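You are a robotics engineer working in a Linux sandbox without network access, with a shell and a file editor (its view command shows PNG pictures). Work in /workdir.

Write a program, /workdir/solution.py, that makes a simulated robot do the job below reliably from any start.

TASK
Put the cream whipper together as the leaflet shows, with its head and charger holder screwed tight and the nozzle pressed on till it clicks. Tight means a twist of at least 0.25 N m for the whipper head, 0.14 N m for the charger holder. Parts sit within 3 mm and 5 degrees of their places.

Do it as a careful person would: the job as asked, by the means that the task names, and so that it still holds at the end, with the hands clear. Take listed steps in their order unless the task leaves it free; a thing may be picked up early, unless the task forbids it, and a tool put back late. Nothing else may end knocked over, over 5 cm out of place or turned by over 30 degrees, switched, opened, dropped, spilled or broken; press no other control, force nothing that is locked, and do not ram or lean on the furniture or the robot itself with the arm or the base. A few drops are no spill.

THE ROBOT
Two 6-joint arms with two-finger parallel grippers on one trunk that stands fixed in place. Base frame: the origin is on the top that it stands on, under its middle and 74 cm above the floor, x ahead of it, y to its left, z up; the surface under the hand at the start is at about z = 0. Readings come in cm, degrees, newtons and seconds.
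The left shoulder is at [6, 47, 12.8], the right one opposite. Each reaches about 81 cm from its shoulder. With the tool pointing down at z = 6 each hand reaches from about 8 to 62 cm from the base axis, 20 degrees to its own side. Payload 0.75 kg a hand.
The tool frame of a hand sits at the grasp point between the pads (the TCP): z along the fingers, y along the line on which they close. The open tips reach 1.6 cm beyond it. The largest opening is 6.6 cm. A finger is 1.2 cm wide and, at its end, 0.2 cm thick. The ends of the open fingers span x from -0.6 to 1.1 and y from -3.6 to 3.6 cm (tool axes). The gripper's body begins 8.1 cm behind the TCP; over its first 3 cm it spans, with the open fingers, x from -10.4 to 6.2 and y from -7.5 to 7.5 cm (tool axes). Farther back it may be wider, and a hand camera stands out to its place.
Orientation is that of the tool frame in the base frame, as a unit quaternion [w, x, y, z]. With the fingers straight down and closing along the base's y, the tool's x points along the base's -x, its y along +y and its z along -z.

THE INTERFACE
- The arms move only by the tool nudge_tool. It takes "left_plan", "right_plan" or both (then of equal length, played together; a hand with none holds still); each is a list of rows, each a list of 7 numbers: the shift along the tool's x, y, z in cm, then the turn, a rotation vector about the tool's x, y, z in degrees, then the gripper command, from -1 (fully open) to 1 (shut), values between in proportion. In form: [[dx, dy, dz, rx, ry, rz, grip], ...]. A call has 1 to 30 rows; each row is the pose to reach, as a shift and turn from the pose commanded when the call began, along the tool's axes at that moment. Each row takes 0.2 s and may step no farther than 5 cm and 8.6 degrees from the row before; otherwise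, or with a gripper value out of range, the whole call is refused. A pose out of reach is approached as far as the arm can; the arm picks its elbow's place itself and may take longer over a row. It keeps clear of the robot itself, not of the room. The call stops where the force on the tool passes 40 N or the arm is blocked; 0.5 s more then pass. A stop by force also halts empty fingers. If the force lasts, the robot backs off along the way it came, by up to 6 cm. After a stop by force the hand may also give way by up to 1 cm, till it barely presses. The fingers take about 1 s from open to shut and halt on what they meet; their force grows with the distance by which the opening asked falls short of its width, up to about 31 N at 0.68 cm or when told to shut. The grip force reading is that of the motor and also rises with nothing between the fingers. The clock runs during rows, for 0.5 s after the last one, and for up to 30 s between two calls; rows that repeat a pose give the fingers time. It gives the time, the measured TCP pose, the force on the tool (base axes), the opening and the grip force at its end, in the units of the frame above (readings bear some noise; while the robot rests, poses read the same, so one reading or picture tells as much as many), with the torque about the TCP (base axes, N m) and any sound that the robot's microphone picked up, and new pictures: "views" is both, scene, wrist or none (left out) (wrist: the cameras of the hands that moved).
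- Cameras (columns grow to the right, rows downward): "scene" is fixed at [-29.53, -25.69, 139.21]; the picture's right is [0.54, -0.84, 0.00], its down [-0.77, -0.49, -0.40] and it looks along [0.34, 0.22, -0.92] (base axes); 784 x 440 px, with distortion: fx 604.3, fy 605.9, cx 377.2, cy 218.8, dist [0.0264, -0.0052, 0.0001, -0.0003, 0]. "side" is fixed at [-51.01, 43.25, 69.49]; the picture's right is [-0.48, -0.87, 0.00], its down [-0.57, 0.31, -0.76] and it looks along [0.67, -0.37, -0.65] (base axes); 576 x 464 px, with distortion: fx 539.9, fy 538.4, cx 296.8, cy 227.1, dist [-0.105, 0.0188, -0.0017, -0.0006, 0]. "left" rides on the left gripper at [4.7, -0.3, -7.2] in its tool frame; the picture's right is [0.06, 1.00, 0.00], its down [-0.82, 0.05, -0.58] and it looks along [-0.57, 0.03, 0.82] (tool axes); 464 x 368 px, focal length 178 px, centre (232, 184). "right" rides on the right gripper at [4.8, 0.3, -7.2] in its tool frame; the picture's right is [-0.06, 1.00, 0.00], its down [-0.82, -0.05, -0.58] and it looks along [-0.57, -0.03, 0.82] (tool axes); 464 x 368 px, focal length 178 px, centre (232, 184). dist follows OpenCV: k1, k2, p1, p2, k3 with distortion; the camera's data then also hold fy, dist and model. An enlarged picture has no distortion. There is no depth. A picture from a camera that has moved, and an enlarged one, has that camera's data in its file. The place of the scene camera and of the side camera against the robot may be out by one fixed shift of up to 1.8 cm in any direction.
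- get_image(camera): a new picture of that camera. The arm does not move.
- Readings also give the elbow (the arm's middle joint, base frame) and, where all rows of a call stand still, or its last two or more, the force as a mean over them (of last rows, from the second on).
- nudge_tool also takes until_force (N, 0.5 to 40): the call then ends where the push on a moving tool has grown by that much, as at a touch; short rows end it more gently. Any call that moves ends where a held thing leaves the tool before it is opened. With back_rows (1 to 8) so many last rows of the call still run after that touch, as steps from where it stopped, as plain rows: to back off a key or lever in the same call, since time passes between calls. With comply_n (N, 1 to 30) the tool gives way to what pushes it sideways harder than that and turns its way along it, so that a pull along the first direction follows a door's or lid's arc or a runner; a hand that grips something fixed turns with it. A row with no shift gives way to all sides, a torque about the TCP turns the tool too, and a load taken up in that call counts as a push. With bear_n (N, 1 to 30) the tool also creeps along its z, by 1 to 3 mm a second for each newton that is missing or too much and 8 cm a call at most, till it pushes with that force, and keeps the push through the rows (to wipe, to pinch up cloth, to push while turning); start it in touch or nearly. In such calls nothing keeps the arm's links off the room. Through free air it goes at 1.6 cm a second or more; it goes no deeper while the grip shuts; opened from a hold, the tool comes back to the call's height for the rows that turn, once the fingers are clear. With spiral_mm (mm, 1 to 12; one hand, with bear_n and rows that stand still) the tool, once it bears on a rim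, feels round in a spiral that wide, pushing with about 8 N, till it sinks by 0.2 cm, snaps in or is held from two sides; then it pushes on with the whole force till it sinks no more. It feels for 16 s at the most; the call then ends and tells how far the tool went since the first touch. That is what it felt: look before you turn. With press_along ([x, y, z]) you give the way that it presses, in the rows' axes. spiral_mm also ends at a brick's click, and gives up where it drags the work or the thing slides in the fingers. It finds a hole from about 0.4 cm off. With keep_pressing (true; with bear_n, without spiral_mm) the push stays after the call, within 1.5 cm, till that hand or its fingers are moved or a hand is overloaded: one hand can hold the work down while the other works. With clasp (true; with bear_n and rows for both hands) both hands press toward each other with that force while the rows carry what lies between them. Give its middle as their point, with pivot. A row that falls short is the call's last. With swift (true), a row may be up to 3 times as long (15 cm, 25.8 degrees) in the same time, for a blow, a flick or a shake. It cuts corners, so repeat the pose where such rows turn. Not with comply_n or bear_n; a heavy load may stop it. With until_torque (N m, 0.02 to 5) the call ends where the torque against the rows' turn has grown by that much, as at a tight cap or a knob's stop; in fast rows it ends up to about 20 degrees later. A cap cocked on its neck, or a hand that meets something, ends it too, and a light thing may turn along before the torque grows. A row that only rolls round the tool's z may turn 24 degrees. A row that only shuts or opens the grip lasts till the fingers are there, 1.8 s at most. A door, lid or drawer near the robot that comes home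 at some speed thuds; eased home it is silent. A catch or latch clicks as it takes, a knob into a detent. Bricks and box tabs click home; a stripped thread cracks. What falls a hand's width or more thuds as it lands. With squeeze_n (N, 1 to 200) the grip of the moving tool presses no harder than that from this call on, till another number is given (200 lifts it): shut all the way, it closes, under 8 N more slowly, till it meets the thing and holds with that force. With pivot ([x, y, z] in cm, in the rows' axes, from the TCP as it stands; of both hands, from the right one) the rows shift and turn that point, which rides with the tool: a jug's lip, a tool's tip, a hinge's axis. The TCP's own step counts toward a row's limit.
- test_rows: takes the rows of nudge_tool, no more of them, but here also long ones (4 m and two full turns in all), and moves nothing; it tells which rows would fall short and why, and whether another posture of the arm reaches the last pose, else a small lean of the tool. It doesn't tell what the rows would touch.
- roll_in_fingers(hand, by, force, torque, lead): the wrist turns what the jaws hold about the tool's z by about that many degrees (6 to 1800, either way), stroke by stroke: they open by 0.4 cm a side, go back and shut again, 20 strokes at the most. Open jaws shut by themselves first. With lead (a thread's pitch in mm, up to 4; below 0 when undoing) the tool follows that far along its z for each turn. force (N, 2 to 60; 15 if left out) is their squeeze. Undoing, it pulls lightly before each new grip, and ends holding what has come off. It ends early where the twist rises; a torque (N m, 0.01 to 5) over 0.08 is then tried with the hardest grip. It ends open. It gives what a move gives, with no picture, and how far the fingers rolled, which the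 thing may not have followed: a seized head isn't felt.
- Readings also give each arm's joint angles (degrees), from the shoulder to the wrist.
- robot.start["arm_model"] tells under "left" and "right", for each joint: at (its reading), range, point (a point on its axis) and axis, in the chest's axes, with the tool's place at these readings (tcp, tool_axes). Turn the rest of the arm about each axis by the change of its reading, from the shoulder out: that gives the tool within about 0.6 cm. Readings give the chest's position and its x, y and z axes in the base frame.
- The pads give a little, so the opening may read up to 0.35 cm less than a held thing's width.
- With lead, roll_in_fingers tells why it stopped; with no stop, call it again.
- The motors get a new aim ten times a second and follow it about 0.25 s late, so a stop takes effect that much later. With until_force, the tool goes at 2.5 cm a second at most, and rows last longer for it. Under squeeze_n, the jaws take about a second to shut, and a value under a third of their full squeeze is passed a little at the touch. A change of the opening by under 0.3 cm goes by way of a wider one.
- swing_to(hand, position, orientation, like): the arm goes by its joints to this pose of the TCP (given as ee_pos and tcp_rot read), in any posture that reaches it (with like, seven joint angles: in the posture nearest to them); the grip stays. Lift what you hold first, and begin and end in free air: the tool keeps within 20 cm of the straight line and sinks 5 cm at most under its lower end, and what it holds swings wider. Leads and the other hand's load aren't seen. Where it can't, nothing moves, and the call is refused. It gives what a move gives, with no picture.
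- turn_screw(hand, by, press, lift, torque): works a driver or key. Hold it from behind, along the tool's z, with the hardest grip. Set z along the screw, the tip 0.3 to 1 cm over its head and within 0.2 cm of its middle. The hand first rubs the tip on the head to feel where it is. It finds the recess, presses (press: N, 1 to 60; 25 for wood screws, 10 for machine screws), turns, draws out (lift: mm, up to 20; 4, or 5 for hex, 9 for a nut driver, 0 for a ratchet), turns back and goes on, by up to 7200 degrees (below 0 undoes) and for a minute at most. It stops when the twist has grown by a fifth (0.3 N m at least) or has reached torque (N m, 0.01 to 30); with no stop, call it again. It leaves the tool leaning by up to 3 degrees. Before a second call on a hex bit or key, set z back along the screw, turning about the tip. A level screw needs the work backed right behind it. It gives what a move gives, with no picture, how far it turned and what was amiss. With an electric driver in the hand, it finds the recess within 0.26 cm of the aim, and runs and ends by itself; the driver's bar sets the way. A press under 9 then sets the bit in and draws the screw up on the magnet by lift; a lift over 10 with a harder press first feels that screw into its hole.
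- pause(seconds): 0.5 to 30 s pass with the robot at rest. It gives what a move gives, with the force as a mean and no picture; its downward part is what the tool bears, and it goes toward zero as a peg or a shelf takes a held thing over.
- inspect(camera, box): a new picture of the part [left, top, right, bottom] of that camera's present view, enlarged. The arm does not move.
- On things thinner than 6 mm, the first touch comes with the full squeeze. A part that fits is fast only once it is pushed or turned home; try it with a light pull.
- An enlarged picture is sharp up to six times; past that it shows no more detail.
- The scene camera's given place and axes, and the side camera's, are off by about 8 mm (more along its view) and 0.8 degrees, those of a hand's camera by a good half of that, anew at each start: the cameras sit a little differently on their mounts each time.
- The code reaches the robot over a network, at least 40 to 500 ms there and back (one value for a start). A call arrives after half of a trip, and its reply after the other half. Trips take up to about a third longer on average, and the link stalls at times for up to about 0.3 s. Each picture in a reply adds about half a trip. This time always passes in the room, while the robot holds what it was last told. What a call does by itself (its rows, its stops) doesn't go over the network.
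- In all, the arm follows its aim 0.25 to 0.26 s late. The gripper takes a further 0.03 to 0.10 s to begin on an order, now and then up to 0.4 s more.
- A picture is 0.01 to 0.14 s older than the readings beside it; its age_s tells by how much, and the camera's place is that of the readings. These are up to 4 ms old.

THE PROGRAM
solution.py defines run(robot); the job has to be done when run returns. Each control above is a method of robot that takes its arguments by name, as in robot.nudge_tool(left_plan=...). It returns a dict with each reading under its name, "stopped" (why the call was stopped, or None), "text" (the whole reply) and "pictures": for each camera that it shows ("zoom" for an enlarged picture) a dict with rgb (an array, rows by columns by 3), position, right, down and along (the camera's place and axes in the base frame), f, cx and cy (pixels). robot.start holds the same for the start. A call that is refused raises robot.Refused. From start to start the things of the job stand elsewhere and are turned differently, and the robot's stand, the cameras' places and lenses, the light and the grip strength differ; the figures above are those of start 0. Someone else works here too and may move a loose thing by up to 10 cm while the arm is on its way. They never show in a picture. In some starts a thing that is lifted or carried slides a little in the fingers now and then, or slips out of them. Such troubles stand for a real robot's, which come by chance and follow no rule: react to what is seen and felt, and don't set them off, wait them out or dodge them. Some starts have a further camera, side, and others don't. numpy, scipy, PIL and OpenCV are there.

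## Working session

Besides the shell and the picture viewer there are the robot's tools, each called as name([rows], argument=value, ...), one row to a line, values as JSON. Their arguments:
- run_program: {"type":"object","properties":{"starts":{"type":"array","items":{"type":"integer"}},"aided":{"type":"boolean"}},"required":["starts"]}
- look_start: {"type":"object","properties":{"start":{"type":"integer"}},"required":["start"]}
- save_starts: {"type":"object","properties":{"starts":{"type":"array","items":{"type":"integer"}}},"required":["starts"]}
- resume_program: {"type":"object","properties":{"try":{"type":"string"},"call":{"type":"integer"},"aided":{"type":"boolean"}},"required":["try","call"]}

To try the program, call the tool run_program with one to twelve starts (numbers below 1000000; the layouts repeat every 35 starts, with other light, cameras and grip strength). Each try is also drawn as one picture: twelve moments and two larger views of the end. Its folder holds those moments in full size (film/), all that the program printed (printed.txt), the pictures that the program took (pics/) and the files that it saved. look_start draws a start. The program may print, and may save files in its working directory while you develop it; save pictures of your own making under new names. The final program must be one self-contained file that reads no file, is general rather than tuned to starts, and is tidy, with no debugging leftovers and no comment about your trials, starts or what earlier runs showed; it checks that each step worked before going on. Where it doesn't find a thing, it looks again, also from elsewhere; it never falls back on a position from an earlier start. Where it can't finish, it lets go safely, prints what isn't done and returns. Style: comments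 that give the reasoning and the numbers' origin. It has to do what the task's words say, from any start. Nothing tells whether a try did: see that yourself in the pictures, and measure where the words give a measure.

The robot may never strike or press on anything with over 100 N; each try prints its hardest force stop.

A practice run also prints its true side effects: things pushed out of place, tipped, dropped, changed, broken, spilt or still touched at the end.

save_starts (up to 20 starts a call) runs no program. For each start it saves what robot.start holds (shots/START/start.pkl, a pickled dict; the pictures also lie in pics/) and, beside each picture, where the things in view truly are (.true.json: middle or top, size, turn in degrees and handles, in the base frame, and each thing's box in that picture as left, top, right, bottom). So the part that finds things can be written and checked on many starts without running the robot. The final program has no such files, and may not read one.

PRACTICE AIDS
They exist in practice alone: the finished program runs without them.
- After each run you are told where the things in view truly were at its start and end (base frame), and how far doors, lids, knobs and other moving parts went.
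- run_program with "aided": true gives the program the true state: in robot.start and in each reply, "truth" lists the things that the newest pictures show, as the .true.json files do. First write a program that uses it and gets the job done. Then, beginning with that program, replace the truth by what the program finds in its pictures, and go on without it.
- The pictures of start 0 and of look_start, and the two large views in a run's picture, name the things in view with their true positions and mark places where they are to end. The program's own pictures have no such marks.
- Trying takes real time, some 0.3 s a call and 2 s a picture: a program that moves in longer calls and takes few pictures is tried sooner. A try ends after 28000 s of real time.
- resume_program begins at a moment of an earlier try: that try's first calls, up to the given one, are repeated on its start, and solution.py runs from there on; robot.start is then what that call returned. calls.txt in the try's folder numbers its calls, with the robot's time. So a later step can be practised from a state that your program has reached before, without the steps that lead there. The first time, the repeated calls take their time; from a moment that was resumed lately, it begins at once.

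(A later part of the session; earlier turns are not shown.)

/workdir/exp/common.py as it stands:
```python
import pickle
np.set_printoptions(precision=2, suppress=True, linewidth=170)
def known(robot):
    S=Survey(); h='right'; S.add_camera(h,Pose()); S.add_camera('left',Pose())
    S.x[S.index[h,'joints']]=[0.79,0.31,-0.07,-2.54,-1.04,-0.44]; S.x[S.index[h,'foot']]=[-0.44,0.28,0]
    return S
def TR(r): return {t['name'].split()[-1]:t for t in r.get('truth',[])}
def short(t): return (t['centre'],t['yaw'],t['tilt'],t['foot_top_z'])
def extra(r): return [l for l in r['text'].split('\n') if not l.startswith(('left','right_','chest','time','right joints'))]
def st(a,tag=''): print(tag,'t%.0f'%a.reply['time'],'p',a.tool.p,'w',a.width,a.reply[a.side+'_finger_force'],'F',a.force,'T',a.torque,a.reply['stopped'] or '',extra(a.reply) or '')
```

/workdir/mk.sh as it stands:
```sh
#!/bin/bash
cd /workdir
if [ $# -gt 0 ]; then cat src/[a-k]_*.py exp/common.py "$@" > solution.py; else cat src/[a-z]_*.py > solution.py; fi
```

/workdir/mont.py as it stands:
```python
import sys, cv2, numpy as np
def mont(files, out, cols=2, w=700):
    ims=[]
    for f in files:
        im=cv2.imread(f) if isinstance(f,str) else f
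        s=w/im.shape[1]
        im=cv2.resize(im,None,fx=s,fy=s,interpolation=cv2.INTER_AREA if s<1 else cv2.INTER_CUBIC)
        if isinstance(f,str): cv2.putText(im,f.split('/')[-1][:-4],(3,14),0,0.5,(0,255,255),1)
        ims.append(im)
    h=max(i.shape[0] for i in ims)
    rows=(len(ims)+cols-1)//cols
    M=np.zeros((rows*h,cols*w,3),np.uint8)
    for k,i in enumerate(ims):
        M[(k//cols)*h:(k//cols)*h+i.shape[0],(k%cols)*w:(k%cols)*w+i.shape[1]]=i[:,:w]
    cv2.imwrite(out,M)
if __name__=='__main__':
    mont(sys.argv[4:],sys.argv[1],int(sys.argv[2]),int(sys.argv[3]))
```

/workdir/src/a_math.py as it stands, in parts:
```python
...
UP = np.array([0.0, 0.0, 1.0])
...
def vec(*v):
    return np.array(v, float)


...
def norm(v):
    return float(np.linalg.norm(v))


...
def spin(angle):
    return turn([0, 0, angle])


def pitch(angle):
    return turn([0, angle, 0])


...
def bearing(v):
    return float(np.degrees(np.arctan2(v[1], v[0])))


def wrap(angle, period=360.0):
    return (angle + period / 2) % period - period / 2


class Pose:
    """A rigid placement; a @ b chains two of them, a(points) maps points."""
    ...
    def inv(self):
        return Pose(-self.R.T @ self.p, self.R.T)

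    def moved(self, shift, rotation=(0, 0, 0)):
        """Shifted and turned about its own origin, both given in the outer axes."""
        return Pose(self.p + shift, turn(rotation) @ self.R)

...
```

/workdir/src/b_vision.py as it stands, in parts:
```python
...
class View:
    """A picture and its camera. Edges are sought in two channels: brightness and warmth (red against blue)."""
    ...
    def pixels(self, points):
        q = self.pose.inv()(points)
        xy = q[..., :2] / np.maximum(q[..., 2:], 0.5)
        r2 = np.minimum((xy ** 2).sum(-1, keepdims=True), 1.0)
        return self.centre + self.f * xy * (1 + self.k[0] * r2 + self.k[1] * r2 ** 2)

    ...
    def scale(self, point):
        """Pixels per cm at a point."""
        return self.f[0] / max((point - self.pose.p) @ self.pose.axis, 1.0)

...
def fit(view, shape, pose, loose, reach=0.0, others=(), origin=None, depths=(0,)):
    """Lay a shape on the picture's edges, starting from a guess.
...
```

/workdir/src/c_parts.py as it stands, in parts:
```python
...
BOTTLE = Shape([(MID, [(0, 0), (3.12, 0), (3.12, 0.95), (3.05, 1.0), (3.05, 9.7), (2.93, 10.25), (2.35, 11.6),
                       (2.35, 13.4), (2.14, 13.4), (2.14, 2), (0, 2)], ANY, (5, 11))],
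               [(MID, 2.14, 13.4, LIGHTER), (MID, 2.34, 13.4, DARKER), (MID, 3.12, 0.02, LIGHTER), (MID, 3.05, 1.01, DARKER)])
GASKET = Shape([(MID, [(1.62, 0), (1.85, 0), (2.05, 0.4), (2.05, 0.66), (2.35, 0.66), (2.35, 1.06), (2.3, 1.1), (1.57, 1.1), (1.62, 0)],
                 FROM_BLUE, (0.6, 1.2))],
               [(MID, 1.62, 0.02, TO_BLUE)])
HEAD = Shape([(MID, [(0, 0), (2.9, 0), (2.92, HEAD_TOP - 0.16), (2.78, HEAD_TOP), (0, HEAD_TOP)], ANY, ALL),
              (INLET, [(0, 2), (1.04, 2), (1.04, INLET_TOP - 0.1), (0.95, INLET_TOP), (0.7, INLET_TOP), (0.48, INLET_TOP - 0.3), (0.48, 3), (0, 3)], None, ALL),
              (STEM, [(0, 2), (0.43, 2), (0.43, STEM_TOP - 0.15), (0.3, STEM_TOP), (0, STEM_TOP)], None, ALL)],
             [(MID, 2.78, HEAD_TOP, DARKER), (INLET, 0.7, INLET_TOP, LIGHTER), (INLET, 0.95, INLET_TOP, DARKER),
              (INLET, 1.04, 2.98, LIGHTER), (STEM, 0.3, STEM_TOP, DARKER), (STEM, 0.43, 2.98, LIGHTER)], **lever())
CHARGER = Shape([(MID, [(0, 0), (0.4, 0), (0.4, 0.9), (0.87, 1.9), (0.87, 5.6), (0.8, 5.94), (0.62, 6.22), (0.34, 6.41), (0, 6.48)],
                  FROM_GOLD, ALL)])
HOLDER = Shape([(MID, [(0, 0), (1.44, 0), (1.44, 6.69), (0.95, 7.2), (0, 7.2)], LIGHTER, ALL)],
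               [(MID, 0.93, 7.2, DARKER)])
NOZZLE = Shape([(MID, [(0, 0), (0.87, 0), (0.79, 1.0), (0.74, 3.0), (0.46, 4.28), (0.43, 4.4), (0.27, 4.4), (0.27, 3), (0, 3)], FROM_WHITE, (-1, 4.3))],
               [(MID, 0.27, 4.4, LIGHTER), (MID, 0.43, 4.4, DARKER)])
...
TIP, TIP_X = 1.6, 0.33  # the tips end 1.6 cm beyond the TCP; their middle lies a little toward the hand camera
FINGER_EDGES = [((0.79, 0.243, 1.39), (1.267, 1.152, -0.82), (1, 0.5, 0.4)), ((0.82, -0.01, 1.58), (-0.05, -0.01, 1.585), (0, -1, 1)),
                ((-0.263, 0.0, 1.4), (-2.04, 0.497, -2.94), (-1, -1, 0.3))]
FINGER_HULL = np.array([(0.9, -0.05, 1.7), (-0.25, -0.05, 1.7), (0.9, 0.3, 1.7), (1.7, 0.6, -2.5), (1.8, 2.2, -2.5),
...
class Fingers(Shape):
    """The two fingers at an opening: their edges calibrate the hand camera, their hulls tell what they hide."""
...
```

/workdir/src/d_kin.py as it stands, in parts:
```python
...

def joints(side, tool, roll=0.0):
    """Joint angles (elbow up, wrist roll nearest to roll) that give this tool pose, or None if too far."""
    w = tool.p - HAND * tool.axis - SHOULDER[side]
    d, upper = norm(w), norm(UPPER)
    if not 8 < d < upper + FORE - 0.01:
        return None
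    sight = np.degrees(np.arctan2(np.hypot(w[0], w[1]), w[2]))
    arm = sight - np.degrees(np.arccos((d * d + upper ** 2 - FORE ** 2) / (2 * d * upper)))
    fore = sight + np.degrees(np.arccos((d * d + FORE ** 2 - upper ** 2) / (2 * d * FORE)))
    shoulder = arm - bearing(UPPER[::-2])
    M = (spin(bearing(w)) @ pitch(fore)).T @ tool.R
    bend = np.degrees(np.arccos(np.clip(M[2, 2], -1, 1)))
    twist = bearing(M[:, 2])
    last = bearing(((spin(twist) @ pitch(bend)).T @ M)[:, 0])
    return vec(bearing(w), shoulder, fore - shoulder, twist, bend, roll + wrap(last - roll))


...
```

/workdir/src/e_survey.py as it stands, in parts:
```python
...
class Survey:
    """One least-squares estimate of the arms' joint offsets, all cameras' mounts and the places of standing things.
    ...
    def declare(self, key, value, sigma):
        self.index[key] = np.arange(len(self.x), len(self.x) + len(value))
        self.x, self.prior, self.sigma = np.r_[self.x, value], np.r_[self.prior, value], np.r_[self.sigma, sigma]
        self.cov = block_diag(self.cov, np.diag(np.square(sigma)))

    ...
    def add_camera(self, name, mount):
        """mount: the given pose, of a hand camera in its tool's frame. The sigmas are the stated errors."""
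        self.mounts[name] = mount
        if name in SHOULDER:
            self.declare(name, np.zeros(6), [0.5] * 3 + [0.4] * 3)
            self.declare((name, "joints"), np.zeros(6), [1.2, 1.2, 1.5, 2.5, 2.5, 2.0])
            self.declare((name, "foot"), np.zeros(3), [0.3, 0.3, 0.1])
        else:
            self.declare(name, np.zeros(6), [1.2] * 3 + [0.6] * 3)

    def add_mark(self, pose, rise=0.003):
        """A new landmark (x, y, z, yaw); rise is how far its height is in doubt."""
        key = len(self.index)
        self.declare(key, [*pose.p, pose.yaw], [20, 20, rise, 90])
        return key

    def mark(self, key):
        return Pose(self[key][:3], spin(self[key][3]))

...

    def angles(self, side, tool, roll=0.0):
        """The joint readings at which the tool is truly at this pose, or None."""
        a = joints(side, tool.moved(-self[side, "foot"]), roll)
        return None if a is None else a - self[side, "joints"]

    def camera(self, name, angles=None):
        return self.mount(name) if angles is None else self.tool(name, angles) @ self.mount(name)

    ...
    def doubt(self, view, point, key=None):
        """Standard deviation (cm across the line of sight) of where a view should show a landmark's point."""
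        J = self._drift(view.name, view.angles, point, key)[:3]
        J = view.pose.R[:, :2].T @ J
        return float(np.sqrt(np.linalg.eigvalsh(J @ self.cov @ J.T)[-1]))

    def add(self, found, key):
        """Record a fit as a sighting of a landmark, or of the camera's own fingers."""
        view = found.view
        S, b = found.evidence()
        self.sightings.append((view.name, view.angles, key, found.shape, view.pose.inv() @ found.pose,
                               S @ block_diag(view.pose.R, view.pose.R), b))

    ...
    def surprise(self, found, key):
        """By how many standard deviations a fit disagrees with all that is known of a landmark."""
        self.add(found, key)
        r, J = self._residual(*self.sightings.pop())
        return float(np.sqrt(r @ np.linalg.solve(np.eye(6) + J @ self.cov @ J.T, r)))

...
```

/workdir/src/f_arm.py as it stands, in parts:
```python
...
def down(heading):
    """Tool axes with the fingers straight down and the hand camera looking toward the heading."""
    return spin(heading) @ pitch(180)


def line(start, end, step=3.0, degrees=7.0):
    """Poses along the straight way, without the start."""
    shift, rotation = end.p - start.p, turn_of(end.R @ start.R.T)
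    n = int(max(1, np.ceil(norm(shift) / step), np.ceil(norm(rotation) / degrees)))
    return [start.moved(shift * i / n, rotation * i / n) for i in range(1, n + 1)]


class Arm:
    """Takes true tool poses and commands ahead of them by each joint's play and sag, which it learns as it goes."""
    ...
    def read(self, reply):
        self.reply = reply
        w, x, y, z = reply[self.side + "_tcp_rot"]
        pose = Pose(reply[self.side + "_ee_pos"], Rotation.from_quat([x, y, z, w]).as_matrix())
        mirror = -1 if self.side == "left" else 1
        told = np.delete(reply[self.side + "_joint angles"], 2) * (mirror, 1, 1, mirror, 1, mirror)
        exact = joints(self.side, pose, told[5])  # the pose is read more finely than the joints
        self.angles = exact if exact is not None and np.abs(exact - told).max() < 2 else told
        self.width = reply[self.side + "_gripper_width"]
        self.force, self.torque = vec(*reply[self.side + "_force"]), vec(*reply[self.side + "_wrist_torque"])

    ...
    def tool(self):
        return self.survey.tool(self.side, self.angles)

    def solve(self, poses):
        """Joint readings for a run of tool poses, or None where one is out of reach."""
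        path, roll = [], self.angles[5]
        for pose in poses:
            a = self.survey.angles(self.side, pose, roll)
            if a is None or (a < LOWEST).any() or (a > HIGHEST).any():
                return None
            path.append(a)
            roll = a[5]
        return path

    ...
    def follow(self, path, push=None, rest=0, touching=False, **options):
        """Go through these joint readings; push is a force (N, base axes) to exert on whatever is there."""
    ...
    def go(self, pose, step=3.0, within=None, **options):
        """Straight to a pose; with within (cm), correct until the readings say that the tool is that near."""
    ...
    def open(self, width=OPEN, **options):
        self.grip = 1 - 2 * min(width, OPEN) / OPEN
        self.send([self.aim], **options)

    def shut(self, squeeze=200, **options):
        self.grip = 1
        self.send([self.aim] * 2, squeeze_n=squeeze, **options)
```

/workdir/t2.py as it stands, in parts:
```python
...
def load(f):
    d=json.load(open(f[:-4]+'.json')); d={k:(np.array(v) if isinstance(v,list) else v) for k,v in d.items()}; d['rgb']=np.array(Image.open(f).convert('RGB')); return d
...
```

View /workdir/v/a.png

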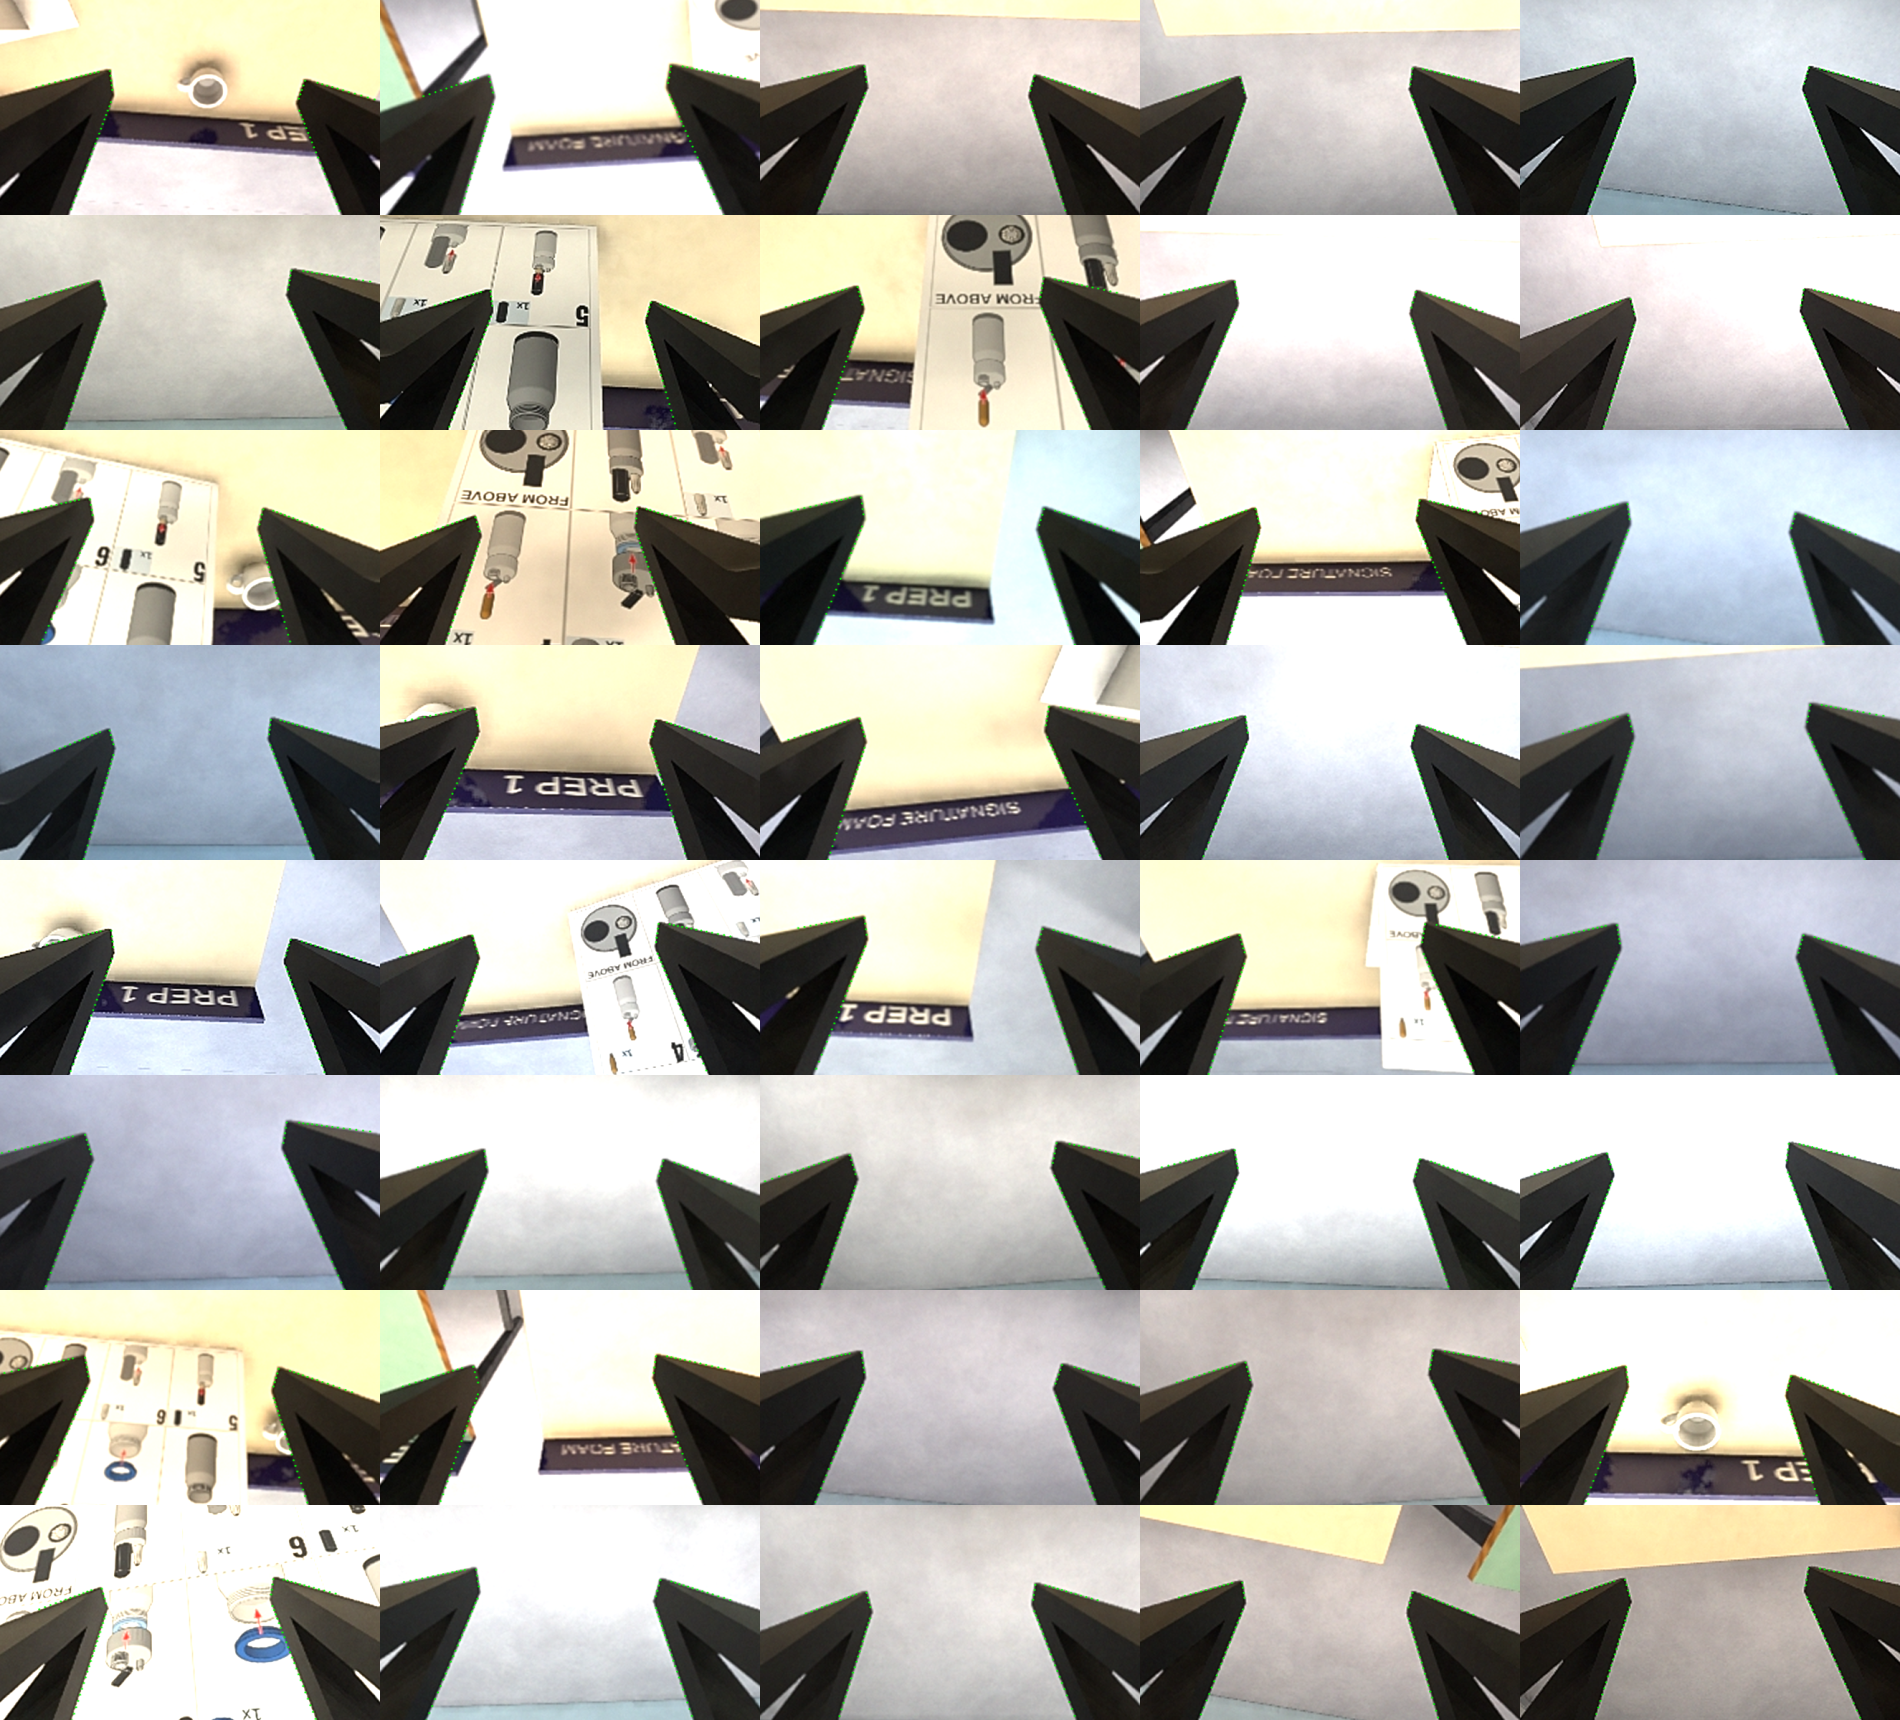

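```bash
cd /workdir; python3 - <<'EOF'
s=open('src/c_parts.py').read()
s=s.replace("(1.267, 1.152, -0.82)","(1.28, 1.152, -0.82)").replace("(-2.04, 0.497, -2.94)","(-2.01, 0.497, -2.955)")
open('src/c_parts.py','w').write(s)
s=open('src/e_survey.py').read()
s=s.replace("""            self.declare(name, np.zeros(6), [0.5] * 3 + [0.4] * 3)""","""            self.declare(name, np.zeros(6), [0.5, 0.35, 0.6] + [0.4] * 3)""")
open('src/e_survey.py','w').write(s)
s=open('src/f_arm.py').read()
s=s.replace("""        pose = Pose(reply[self.side + "_ee_pos"], Rotation.from_quat([x, y, z, w]).as_matrix())""","""        self.reading = Pose(reply[self.side + "_ee_pos"], Rotation.from_quat([x, y, z, w]).as_matrix())""").replace("joints(self.side, pose, told[5])","joints(self.side, self.reading, told[5])")
open('src/f_arm.py','w').write(s)
EOF
cat > exp/eyes0.py <<'EOF'
SHP={'gasket':GASKET,'bottle':BOTTLE,'holder':HOLDER,'head':HEAD,'charger':CHARGER,'nozzle':NOZZLE}
def tpose(t):
    p=vec(*t['centre'][:2],t['foot_top_z'][0]); R=spin(t['yaw'])
    if 'head' in t['name']: p=p-R@vec(0,0.65,0)
    return Pose(p,R)
def hview(S,a,pic):
    v=View(pic,S.camera(a.side,a.angles)); v.name=a.side; v.angles=a.angles.copy(); v.covers=[(Fingers(a.width),a.tool)]; return v
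def fingers(S,a,pic):
    v=hview(S,a,pic); v.covers=[]
    f=fit(v,Fingers(a.width,True),a.tool,[.6]*3+[.4]*3,1.3*v.scale(a.tool.p),depths=np.arange(-2.1,2.2,.3)); S.add(f,'fingers'); S.solve()
def sight(S,a,pic,M):
    txt=''
    for n in M:
        v=hview(S,a,pic); p=S.mark(M[n]); d=S.doubt(v,p(SHP[n].middle),M[n])
        f=fit(v,SHP[n],p,[d+.1]*3+[.5,.5,2],3*d*v.scale(p.p)+2,[(SHP[m],S.mark(M[m])) for m in M if m!=n])
        if f.shown>.5 and f.merit>.35:
            s=S.surprise(f,M[n]); txt+=f' {n} d{d:.2f} m{f.merit:.2f} s{s:.1f}'
            if s<6: S.add(f,M[n]); S.solve(2)
    return txt
EOF
cat > exp/m4.py <<'EOF'
def run(robot):
    S=Survey(); T=TR(robot.start); a=Arm(robot,'left',S); S.add_camera('left',a.reading.inv()@View(robot.start['pictures']['left']).given)
    M={n:S.add_mark(tpose(T[n])) for n in SHP}
    for k in M.values(): S.sigma[S.index[k][:2]]=.05
    S.solve(); fingers(S,a,robot.start['pictures']['left']); log=[]
    for p,az in (((16,15,24),-80),((20,5,18),-120),((14,2,24),-40)):
        a.go(Pose(p,down(az))); r=robot.get_image(camera='left'); print(sight(S,a,r['pictures']['left'],M),S['left','joints'],S['left','foot'])
    a.go(Pose((16,15,24),down(-80)))
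    def side(az,pit): return spin(az)@pitch(90+pit)
    a.go(Pose((18,-5,22),side(-100,5))); r=robot.get_image(camera='left'); print(sight(S,a,r['pictures']['left'],M),S['left','joints'],S['left','foot'],a.angles)
    for cam in ('scene','side'):
        v=View(robot.start['pictures'][cam]); c=v.pixels(a.tool(vec(0,0,-9))); w=20*v.scale(a.tool.p); hh=w*v.h/v.w
        log.append((robot.inspect(camera=cam,box=[int(x) for x in (c[0]-w,c[1]-hh,c[0]+w,c[1]+hh)]),a.tool.p,a.tool.R,a.angles))
    b=Arm(robot,'right',known(robot)); log.append((None,))
    b.go(Pose((40,-25,33),down(90))); 
    for p,az in (((30,-2,32),150),):
        b.go(Pose((30,-25,25),side(120,10))); log.append((robot.get_image(camera='right'),b.tool.p,b.tool.R,b.angles))
    pickle.dump(log,open('log.pkl','wb'))
EOF
sed -i 's/^    b=Arm.*$//; s/^    b.go.*$//; /for p,az in (((30,-2,32)/,+1d' exp/m4.py; ./mk.sh exp/eyes0.py exp/m4.py
```

```text
(no output)
```

run_program(starts=[6], aided=true)

```text
start 6: the program ran to its end; ended at 16 s after 11 calls; force stops 0; side effects: none; picture: runs/012_start6/film.png
truly, at the start (base frame, cm): whipper bottle middle [14.6, -20.1, 6.7], turned -94.0 degrees; whipper gasket middle [23.6, -13.4, 0.6], turned 18.0 degrees; gas charger middle [9.3, 6.2, 3.3], turned -153.0 degrees; whipper head middle [-2.4, -19.5, 2.2], turned 170.0 degrees; charger holder middle [4.7, -10.9, 3.6], turned -18.0 degrees; whipper nozzle middle [24.1, -1.0, 2.2], turned -99.0 degrees; espresso cup middle [51.0, 21.0, 2.8], turned -90.0 degrees
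truly, at the end (base frame, cm): whipper bottle middle [14.6, -20.1, 6.7], turned -94.0 degrees; whipper gasket middle [23.6, -13.4, 0.6], turned 18.0 degrees; gas charger middle [9.3, 6.2, 3.3], turned -153.0 degrees; whipper head middle [-2.4, -19.5, 2.2], turned 170.0 degrees; charger holder middle [4.7, -10.9, 3.6], turned -18.0 degrees; whipper nozzle middle [24.1, -1.0, 2.2], turned -99.0 degrees; charger block middle [19.0, 10.0, 1.6], turned -84.0 degrees; leaflet middle [45.6, -13.0, 13.3], turned -87.0 degrees
 gasket d3.05 m0.72 s1.2 bottle d0.46 m0.44 s2.5 holder d0.18 m0.67 s1.6 [ 0.29  0.05 -0.27 -1.67  1.54  0.53] [ 0.06 -0.02  0.01]
 gasket d0.25 m0.79 s3.3 bottle d0.09 m0.45 s2.9 holder d0.09 m0.43 s4.2 head d0.11 m0.38 s4.1 [ 1.19  0.23 -0.9  -1.89  2.7   1.98] [ 0.23 -0.07  0.02]
 gasket d0.17 m0.83 s2.5 holder d0.09 m0.70 s3.6 head d0.09 m0.46 s2.1 charger d0.11 m0.53 s3.9 [ 0.85  0.08 -0.68 -1.8   2.31  1.45] [ 0.27 -0.03  0.03]
 [ 0.85  0.08 -0.68 -1.8   2.31  1.45] [ 0.27 -0.03  0.03] [ -65.37   10.23  116.22 -123.61   41.01  137.51]
```

```bash
cd /workdir; ls runs/012_start6/pics; cat > t15.py <<'EOF'
from dv import *
L=pickle.load(open('runs/012_start6/log.pkl','rb')); ims=[]
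for r,p,R,a in L:
    v=View(r['pictures']['zoom']); T=Pose(p,R); im=np.clip(cv2.resize(v.rgb[...,::-1],None,fx=2,fy=2)*2.0,0,255).astype('u1')
    def seg(a,b,c): u=(v.pixels(T(np.array([a,b],float)))+.5)*2; cv2.line(im,tuple(np.int32(u[0])),tuple(np.int32(u[1])),c,1)
    seg((0,0,1.6),(0,0,-20),(0,255,0)); seg((6.2,0,-8.1),(-10.4,0,-8.1),(0,0,255)); seg((0,-7.5,-8.1),(0,7.5,-8.1),(255,0,0)); seg((6.2,0,-11.1),(-10.4,0,-11.1),(0,0,255))
    ims.append(im)
mont(ims,'v/a.png',2,950)
EOF
python3 t15.py
```

```text
000_left.json
000_left.png
000_right.json
000_right.png
000_scene.json
000_scene.png
000_side.json
000_side.png
002_left.json
002_left.png
005_left.json
005_left.png
007_left.json
007_left.png
011_left.json
011_left.png
012_zoom.json
012_zoom.png
013_zoom.json
013_zoom.png
```

View /workdir/v/a.png

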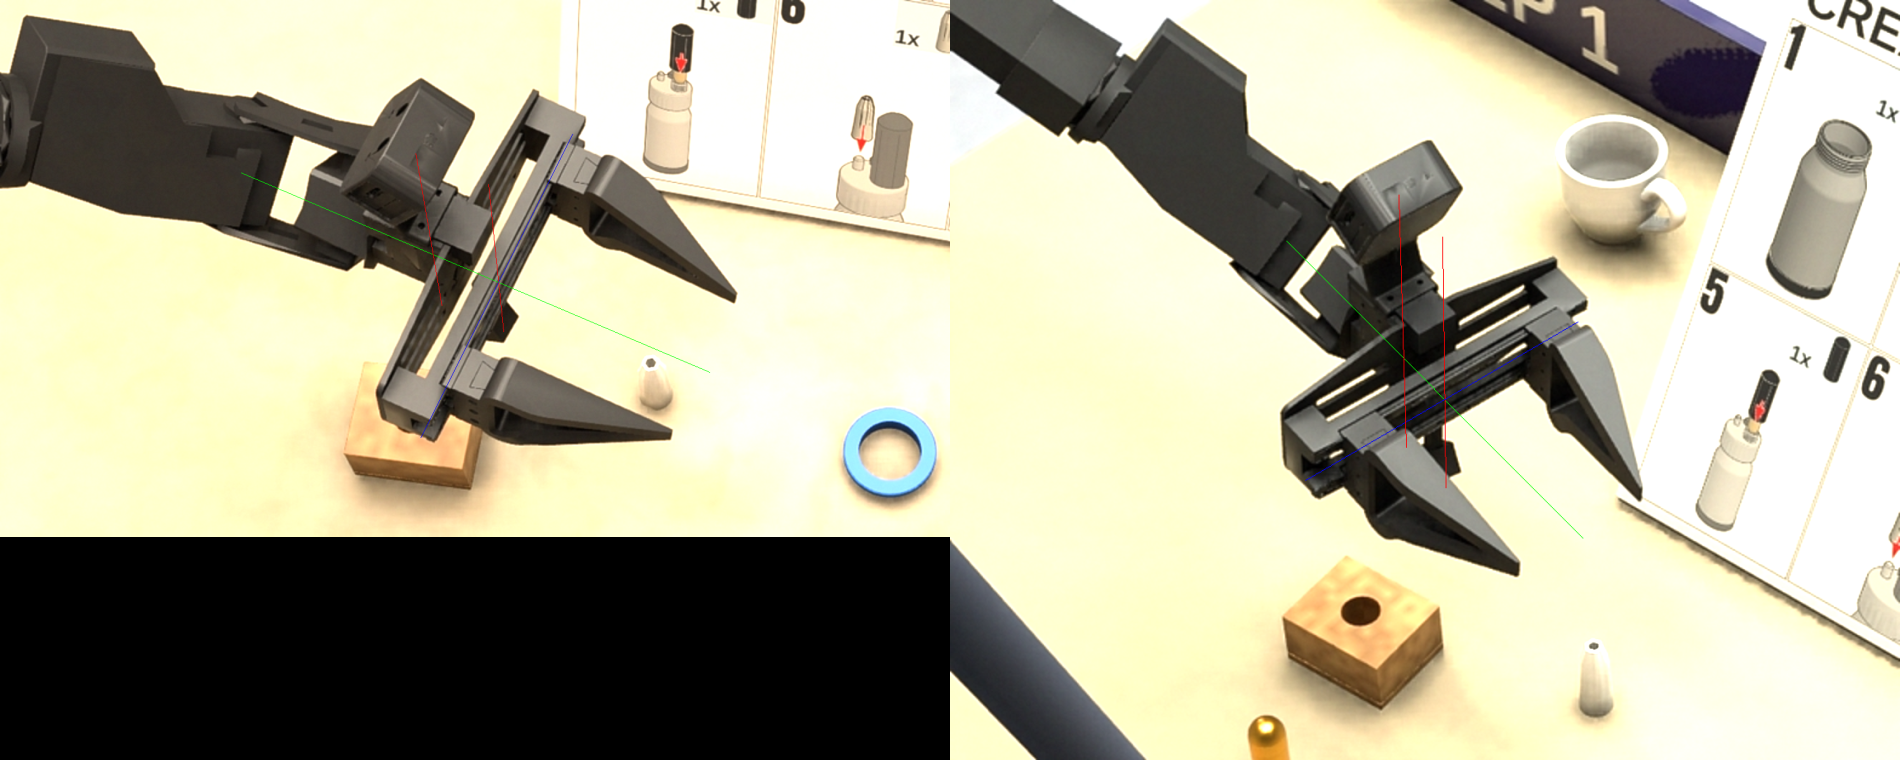

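```bash
cd /workdir; python3 - <<'EOF'
s=open('src/d_kin.py').read()
s=s.replace('''def joints(side, tool, roll=0.0):
    """Joint angles (elbow up, wrist roll nearest to roll) that give this tool pose, or None if too far."""''','''def joints(side, tool, like):
    """Joint angles (elbow up, wrist most like the given angles) that give this tool pose, or None if too far."""''')
s=s.replace('''    return vec(bearing(w), shoulder, fore - shoulder, twist, bend, roll + wrap(last - roll))''','''    wrists = [like[3:] + wrap(vec(*wrist) - like[3:]) for wrist in ((twist, bend, last), (twist + 180, -bend, last + 180))]
    wrist = min(wrists, key=lambda v: norm((v - like[3:]) * (1, 2, 0.3)))
    return vec(bearing(w), shoulder, fore - shoulder, *wrist)''')
open('src/d_kin.py','w').write(s)
s=open('src/e_survey.py').read()
s=s.replace("def angles(self, side, tool, roll=0.0):","def angles(self, side, tool, like):").replace('tool.moved(-self[side, "foot"]), roll)','tool.moved(-self[side, "foot"]), like)')
open('src/e_survey.py','w').write(s)
s=open('src/f_arm.py').read()
s=s.replace("self.reading, told[5])","self.reading, told)")
s=s.replace('''        path, roll = [], self.angles[5]
        for pose in poses:
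            a = self.survey.angles(self.side, pose, roll)''','''        path, a = [], self.angles if like is None else like
        for pose in poses:
            a = self.survey.angles(self.side, pose, a)''').replace("            roll = a[5]\n","").replace("def solve(self, poses):","def solve(self, poses, like=None):")
open('src/f_arm.py','w').write(s)
EOF
cat > exp/m4.py <<'EOF'
def run(robot):
    S=Survey(); T=TR(robot.start); b=Arm(robot,'left',S); a=Arm(robot,'right',S); log=[]
    for x in (a,b): S.add_camera(x.side,x.reading.inv()@View(robot.start['pictures'][x.side]).given)
    S.x[S.index['right','joints']]=S.prior[S.index['right','joints']]=[0.79,0.31,-0.07,-2.54,-1.04,-0.44]; S.x[S.index['right','foot']]=S.prior[S.index['right','foot']]=[-0.44,0.28,0]
    M={n:S.add_mark(tpose(T[n])) for n in SHP}
    for k in M.values(): S.sigma[S.index[k][:2]]=.05
    S.solve(); fingers(S,b,robot.start['pictures']['left'])
    for p,az in (((16,15,24),-80),((20,5,18),-120),((14,2,24),-40)):
        b.go(Pose(p,down(az))); r=robot.get_image(camera='left'); sight(S,b,r['pictures']['left'],M)
    b.go(Pose((16,15,24),down(-80)))
    def look(tag,*names):
        r=robot.get_image(camera='right'); log.append((tag,r,a.angles.copy())); t=TR(r)
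        print(tag,[(n,short(t[n])) for n in names if n in t]); return t
    B,G,H=[tpose(T[n]).p for n in ('bottle','gasket','head')]
    R=down(70)
    def at(p,z,R=R,x=0): return Pose(p+z*UP-R@vec(x,0,TIP),R)
    go=a.go
    go(at(G,20)); go(at(G,2.5,x=.33),within=.08); go(at(G,.45,x=.33),step=.7,within=.08); a.shut()
    go(at(G,17)); t=look('g2','gasket'); hold=a.tool.inv()(vec(*t['gasket']['centre']))
    def place(z): return Pose(B+z*UP-R@hold,R)
    go(place(17)); go(place(14.2),within=.06); go(place(13.5),step=.3,touching=True); a.open()
    go(place(19)); t=look('g6','gasket','bottle'); B=tpose(t['bottle']).p
    R=down(80); go(at(H,20,R)); go(at(H,5.,R),within=.08); go(at(H,.8,R),step=1); a.shut()
    go(at(H,19,R)); t=look('h3','head'); hold=a.tool.inv()(vec(*t['head']['centre'])-spin(t['head']['yaw'])@vec(0,.65,0)-2.2*UP); print('hold',hold)
    def place(z,R): return Pose(B+z*UP-R@hold,R)
    R=down(72+150); go(place(18,down(147))); go(place(18,R)); go(place(14.3,R),within=.06); go(place(12.7,R),step=.4,touching=True); look('h4','head','bottle')
    Rs=spin(-95)@pitch(95)
    def hp(back,z): return Pose(B+z*UP-spin(-95)[:,0]*back,Rs)
    q=b.solve([hp(9,20)],vec(0,0,0,0,-40,0))[0]; print(b.angles,q)
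    b.follow([b.angles+(q-b.angles)*i/25 for i in range(1,26)]); print(b.angles,b.sag)
    b.go(hp(6.5,7.5),within=.1); r=robot.get_image(camera='left'); log.append(('hold',r,b.angles.copy())); st(b,'pre')
    M={'bottle':S.add_mark(Pose(B))}; S.sigma[S.index[M['bottle']][:2]]=.05; S.solve(); p=b.tool.p
    print(sight(S,b,r['pictures']['left'],M),b.tool.p-p)
    b.go(hp(5,7.5),within=.1); b.go(hp(.8,7.5),step=.7); st(b,'in'); look('','bottle'); b.shut(); st(b,'shut'); look('','bottle','head')
    log.append(('l',robot.get_image(camera='left'))); log.append(('s',robot.get_image(camera='side')))
    print(a.aim,a.sag,b.aim,b.sag)
    pickle.dump(log,open('log.pkl','wb'))
EOF
./mk.sh exp/eyes0.py exp/m4.py
```

```text
(no output)
```

run_program(starts=[6], aided=true)

```text
start 6: the program ran to its end; ended at 80 s after 67 calls; force stops 0; side effects: whipper bottle is still touched; whipper head is still touched; picture: runs/013_start6/film.png
truly, at the start (base frame, cm): whipper bottle middle [14.6, -20.1, 6.7], turned -94.0 degrees; whipper gasket middle [23.6, -13.4, 0.6], turned 18.0 degrees; gas charger middle [9.3, 6.2, 3.3], turned -153.0 degrees; whipper head middle [-2.4, -19.5, 2.2], turned 170.0 degrees; charger holder middle [4.7, -10.9, 3.6], turned -18.0 degrees; whipper nozzle middle [24.1, -1.0, 2.2], turned -99.0 degrees; espresso cup middle [51.0, 21.0, 2.8], turned -90.0 degrees
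truly, at the end (base frame, cm): whipper bottle middle [14.7, -20.3, 6.7], turned -95.0 degrees; gas charger middle [9.3, 6.2, 3.3], turned -153.0 degrees; whipper head middle [15.1, -19.8, 15.0], turned -48.0 degrees; charger holder middle [4.7, -10.9, 3.6], turned -18.0 degrees; whipper nozzle middle [24.1, -1.0, 2.2], turned -99.0 degrees; charger block middle [19.0, 10.0, 1.6], turned -84.0 degrees; leaflet middle [45.6, -13.0, 13.3], turned -87.0 degrees
g2 [('gasket', ([23.4, -13.8, 16.9], 17.0, 1, [16.2, 17.5]))]
g6 [('gasket', ([14.5, -20.2, 13.4], 17.0, 0, [12.8, 13.9])), ('bottle', ([14.5, -20.1, 6.7], -94.0, 0, [0.0, 13.4]))]
h3 [('head', ([-2.5, -19.9, 20.3], 170.0, 0, [18.1, 22.5]))]
hold [ 0.18 -0.08  2.36]
h4 [('head', ([15.1, -19.8, 15.0], -48.0, 0, [12.8, 17.2])), ('bottle', ([14.6, -20.2, 6.7], -94.0, 0, [0.0, 13.4]))]
[-73.98  -5.38  94.19   1.62  88.83   4.99] [-75.17  18.84 107.56  38.25 -38.52 -30.35]
[-74.81  19.02 107.6   37.59 -37.89 -29.35] [ 0.01 -0.7  -0.32 -0.19 -0.55 -0.63]
pre t73 p [ 15.11 -13.63   7.52] w 6.6 0.1 F [ 0.7 -0.4 -3.1] T [-0.2  -0.01 -0.12]  
 bottle d0.23 m0.44 s4.3 [-0.23 -0.24 -0.2 ]
in t78 p [ 14.55 -19.25   7.44] w 6.59 0.0 F [-1.7 15.3  4.2] T [-0.23  0.03  0.09]  
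 [('bottle', ([14.6, -20.2, 6.7], -94.0, 0, [0.0, 13.4]))]
shut t79 p [ 14.81 -19.26   7.45] w 6.01 30.3 F [-1.5 15.6  3.7] T [-0.38  0.12  0.06]  
 [('bottle', ([14.7, -20.3, 6.7], -95.0, 0, [0.0, 13.4])), ('head', ([15.1, -19.8, 15.0], -48.0, 0, [12.8, 17.2]))]
[  70.47  -13.31  119.39    3.06   74.76 -150.5 ] [-0.21 -0.51 -0.24  0.67  0.06 -0.27] [-78.94  44.6   88.26  27.6  -43.92 -20.91] [-0.37 -0.82 -0.48 -0.66 -0.13 -0.39]
```

```bash
cd /workdir; python3 mont.py v/a.png 2 700 $(ls runs/013_start6/pics/*.png | tail -5 | grep -v xx | sed -n '1p;3,5p')
```

```text
(no output)
```

View /workdir/v/a.png

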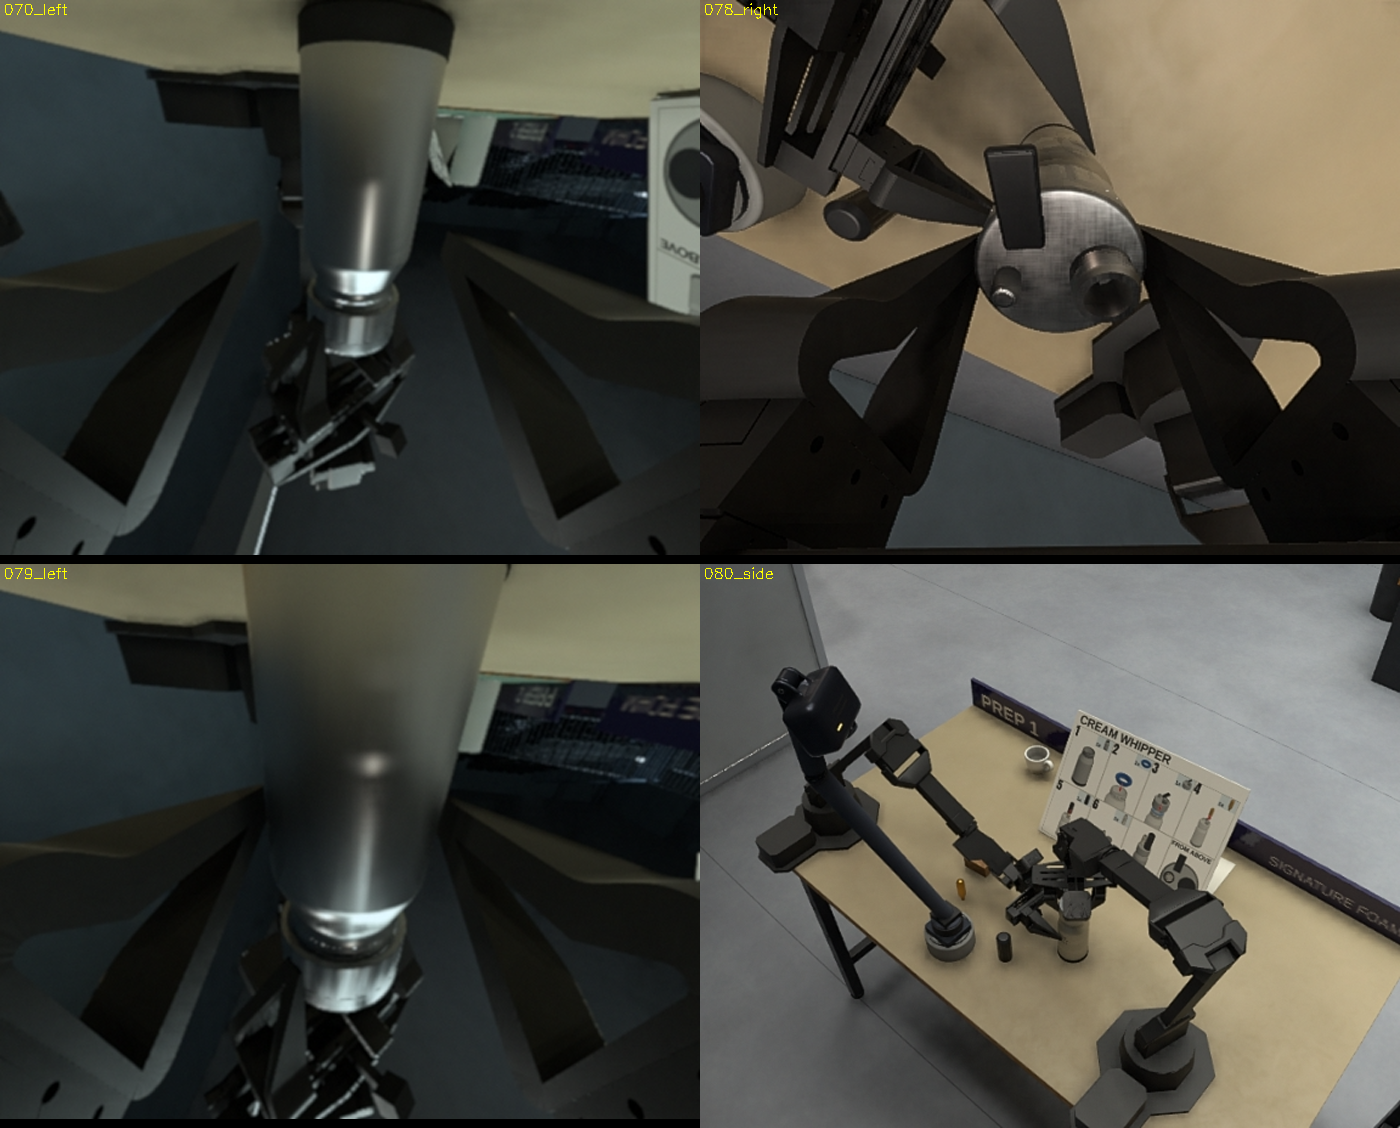

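```bash
cd /workdir; cat > exp/m3.py <<'EOF'
def run(robot):
    S=known(robot); a=Arm(robot,'right',S); log=[]; a.grip=1
    a.aim=vec(70.47,-13.31,119.39,3.06,74.76,-150.5); a.sag=vec(-0.21,-0.51,-0.24,0.67,0.06,-0.27)
    def look(tag,*names):
        r=robot.get_image(camera='right'); log.append((tag,r,a.angles.copy())); t=TR(r)
        print('   ',[(n,short(t[n])) for n in names if n in t]); return t
    P0=a.tool; hold=vec(0.18,-0.08,2.36); C=P0(hold); st(a,'s')
    def pose(d,z): return Pose(C+z*UP,spin(-d)@P0.R)@Pose(-hold)
    d=0; total=0; n=0
    for stroke in range(8):
        while d<300:
            step=60 if n==0 else 15
            path=[pose(d+e,-(total+e)/360*.3) for e in np.arange(7.5,step+1,7.5)]; d+=step; total+=step
            a.follow(a.solve(path),touching=True); print(total,'z %.2f'%a.tool.p[2],a.width,'Fz',a.force[2],'Tz',a.torque[2],'lag %.2f'%(a.aim-a.angles)[5],extra(a.reply) or '')
            if abs(a.torque[2])>.16 or n: n+=1
            if n or d>=300: look('','head','bottle')
            if n>6: break
        if n>6: break
        a.open(); z=-total/360*.3; a.go(pose(d,z+4.5)); a.go(pose(d-90,z+4.5)); d-=180; a.go(pose(d,z+4.5)); a.go(pose(d,z+2.6),within=.1); a.go(pose(d,z),step=.8); a.shut()
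    print(a.aim,a.sag)
    pickle.dump(log,open('log.pkl','wb'))
EOF
./mk.sh exp/m3.py
```

```text
(no output)
```

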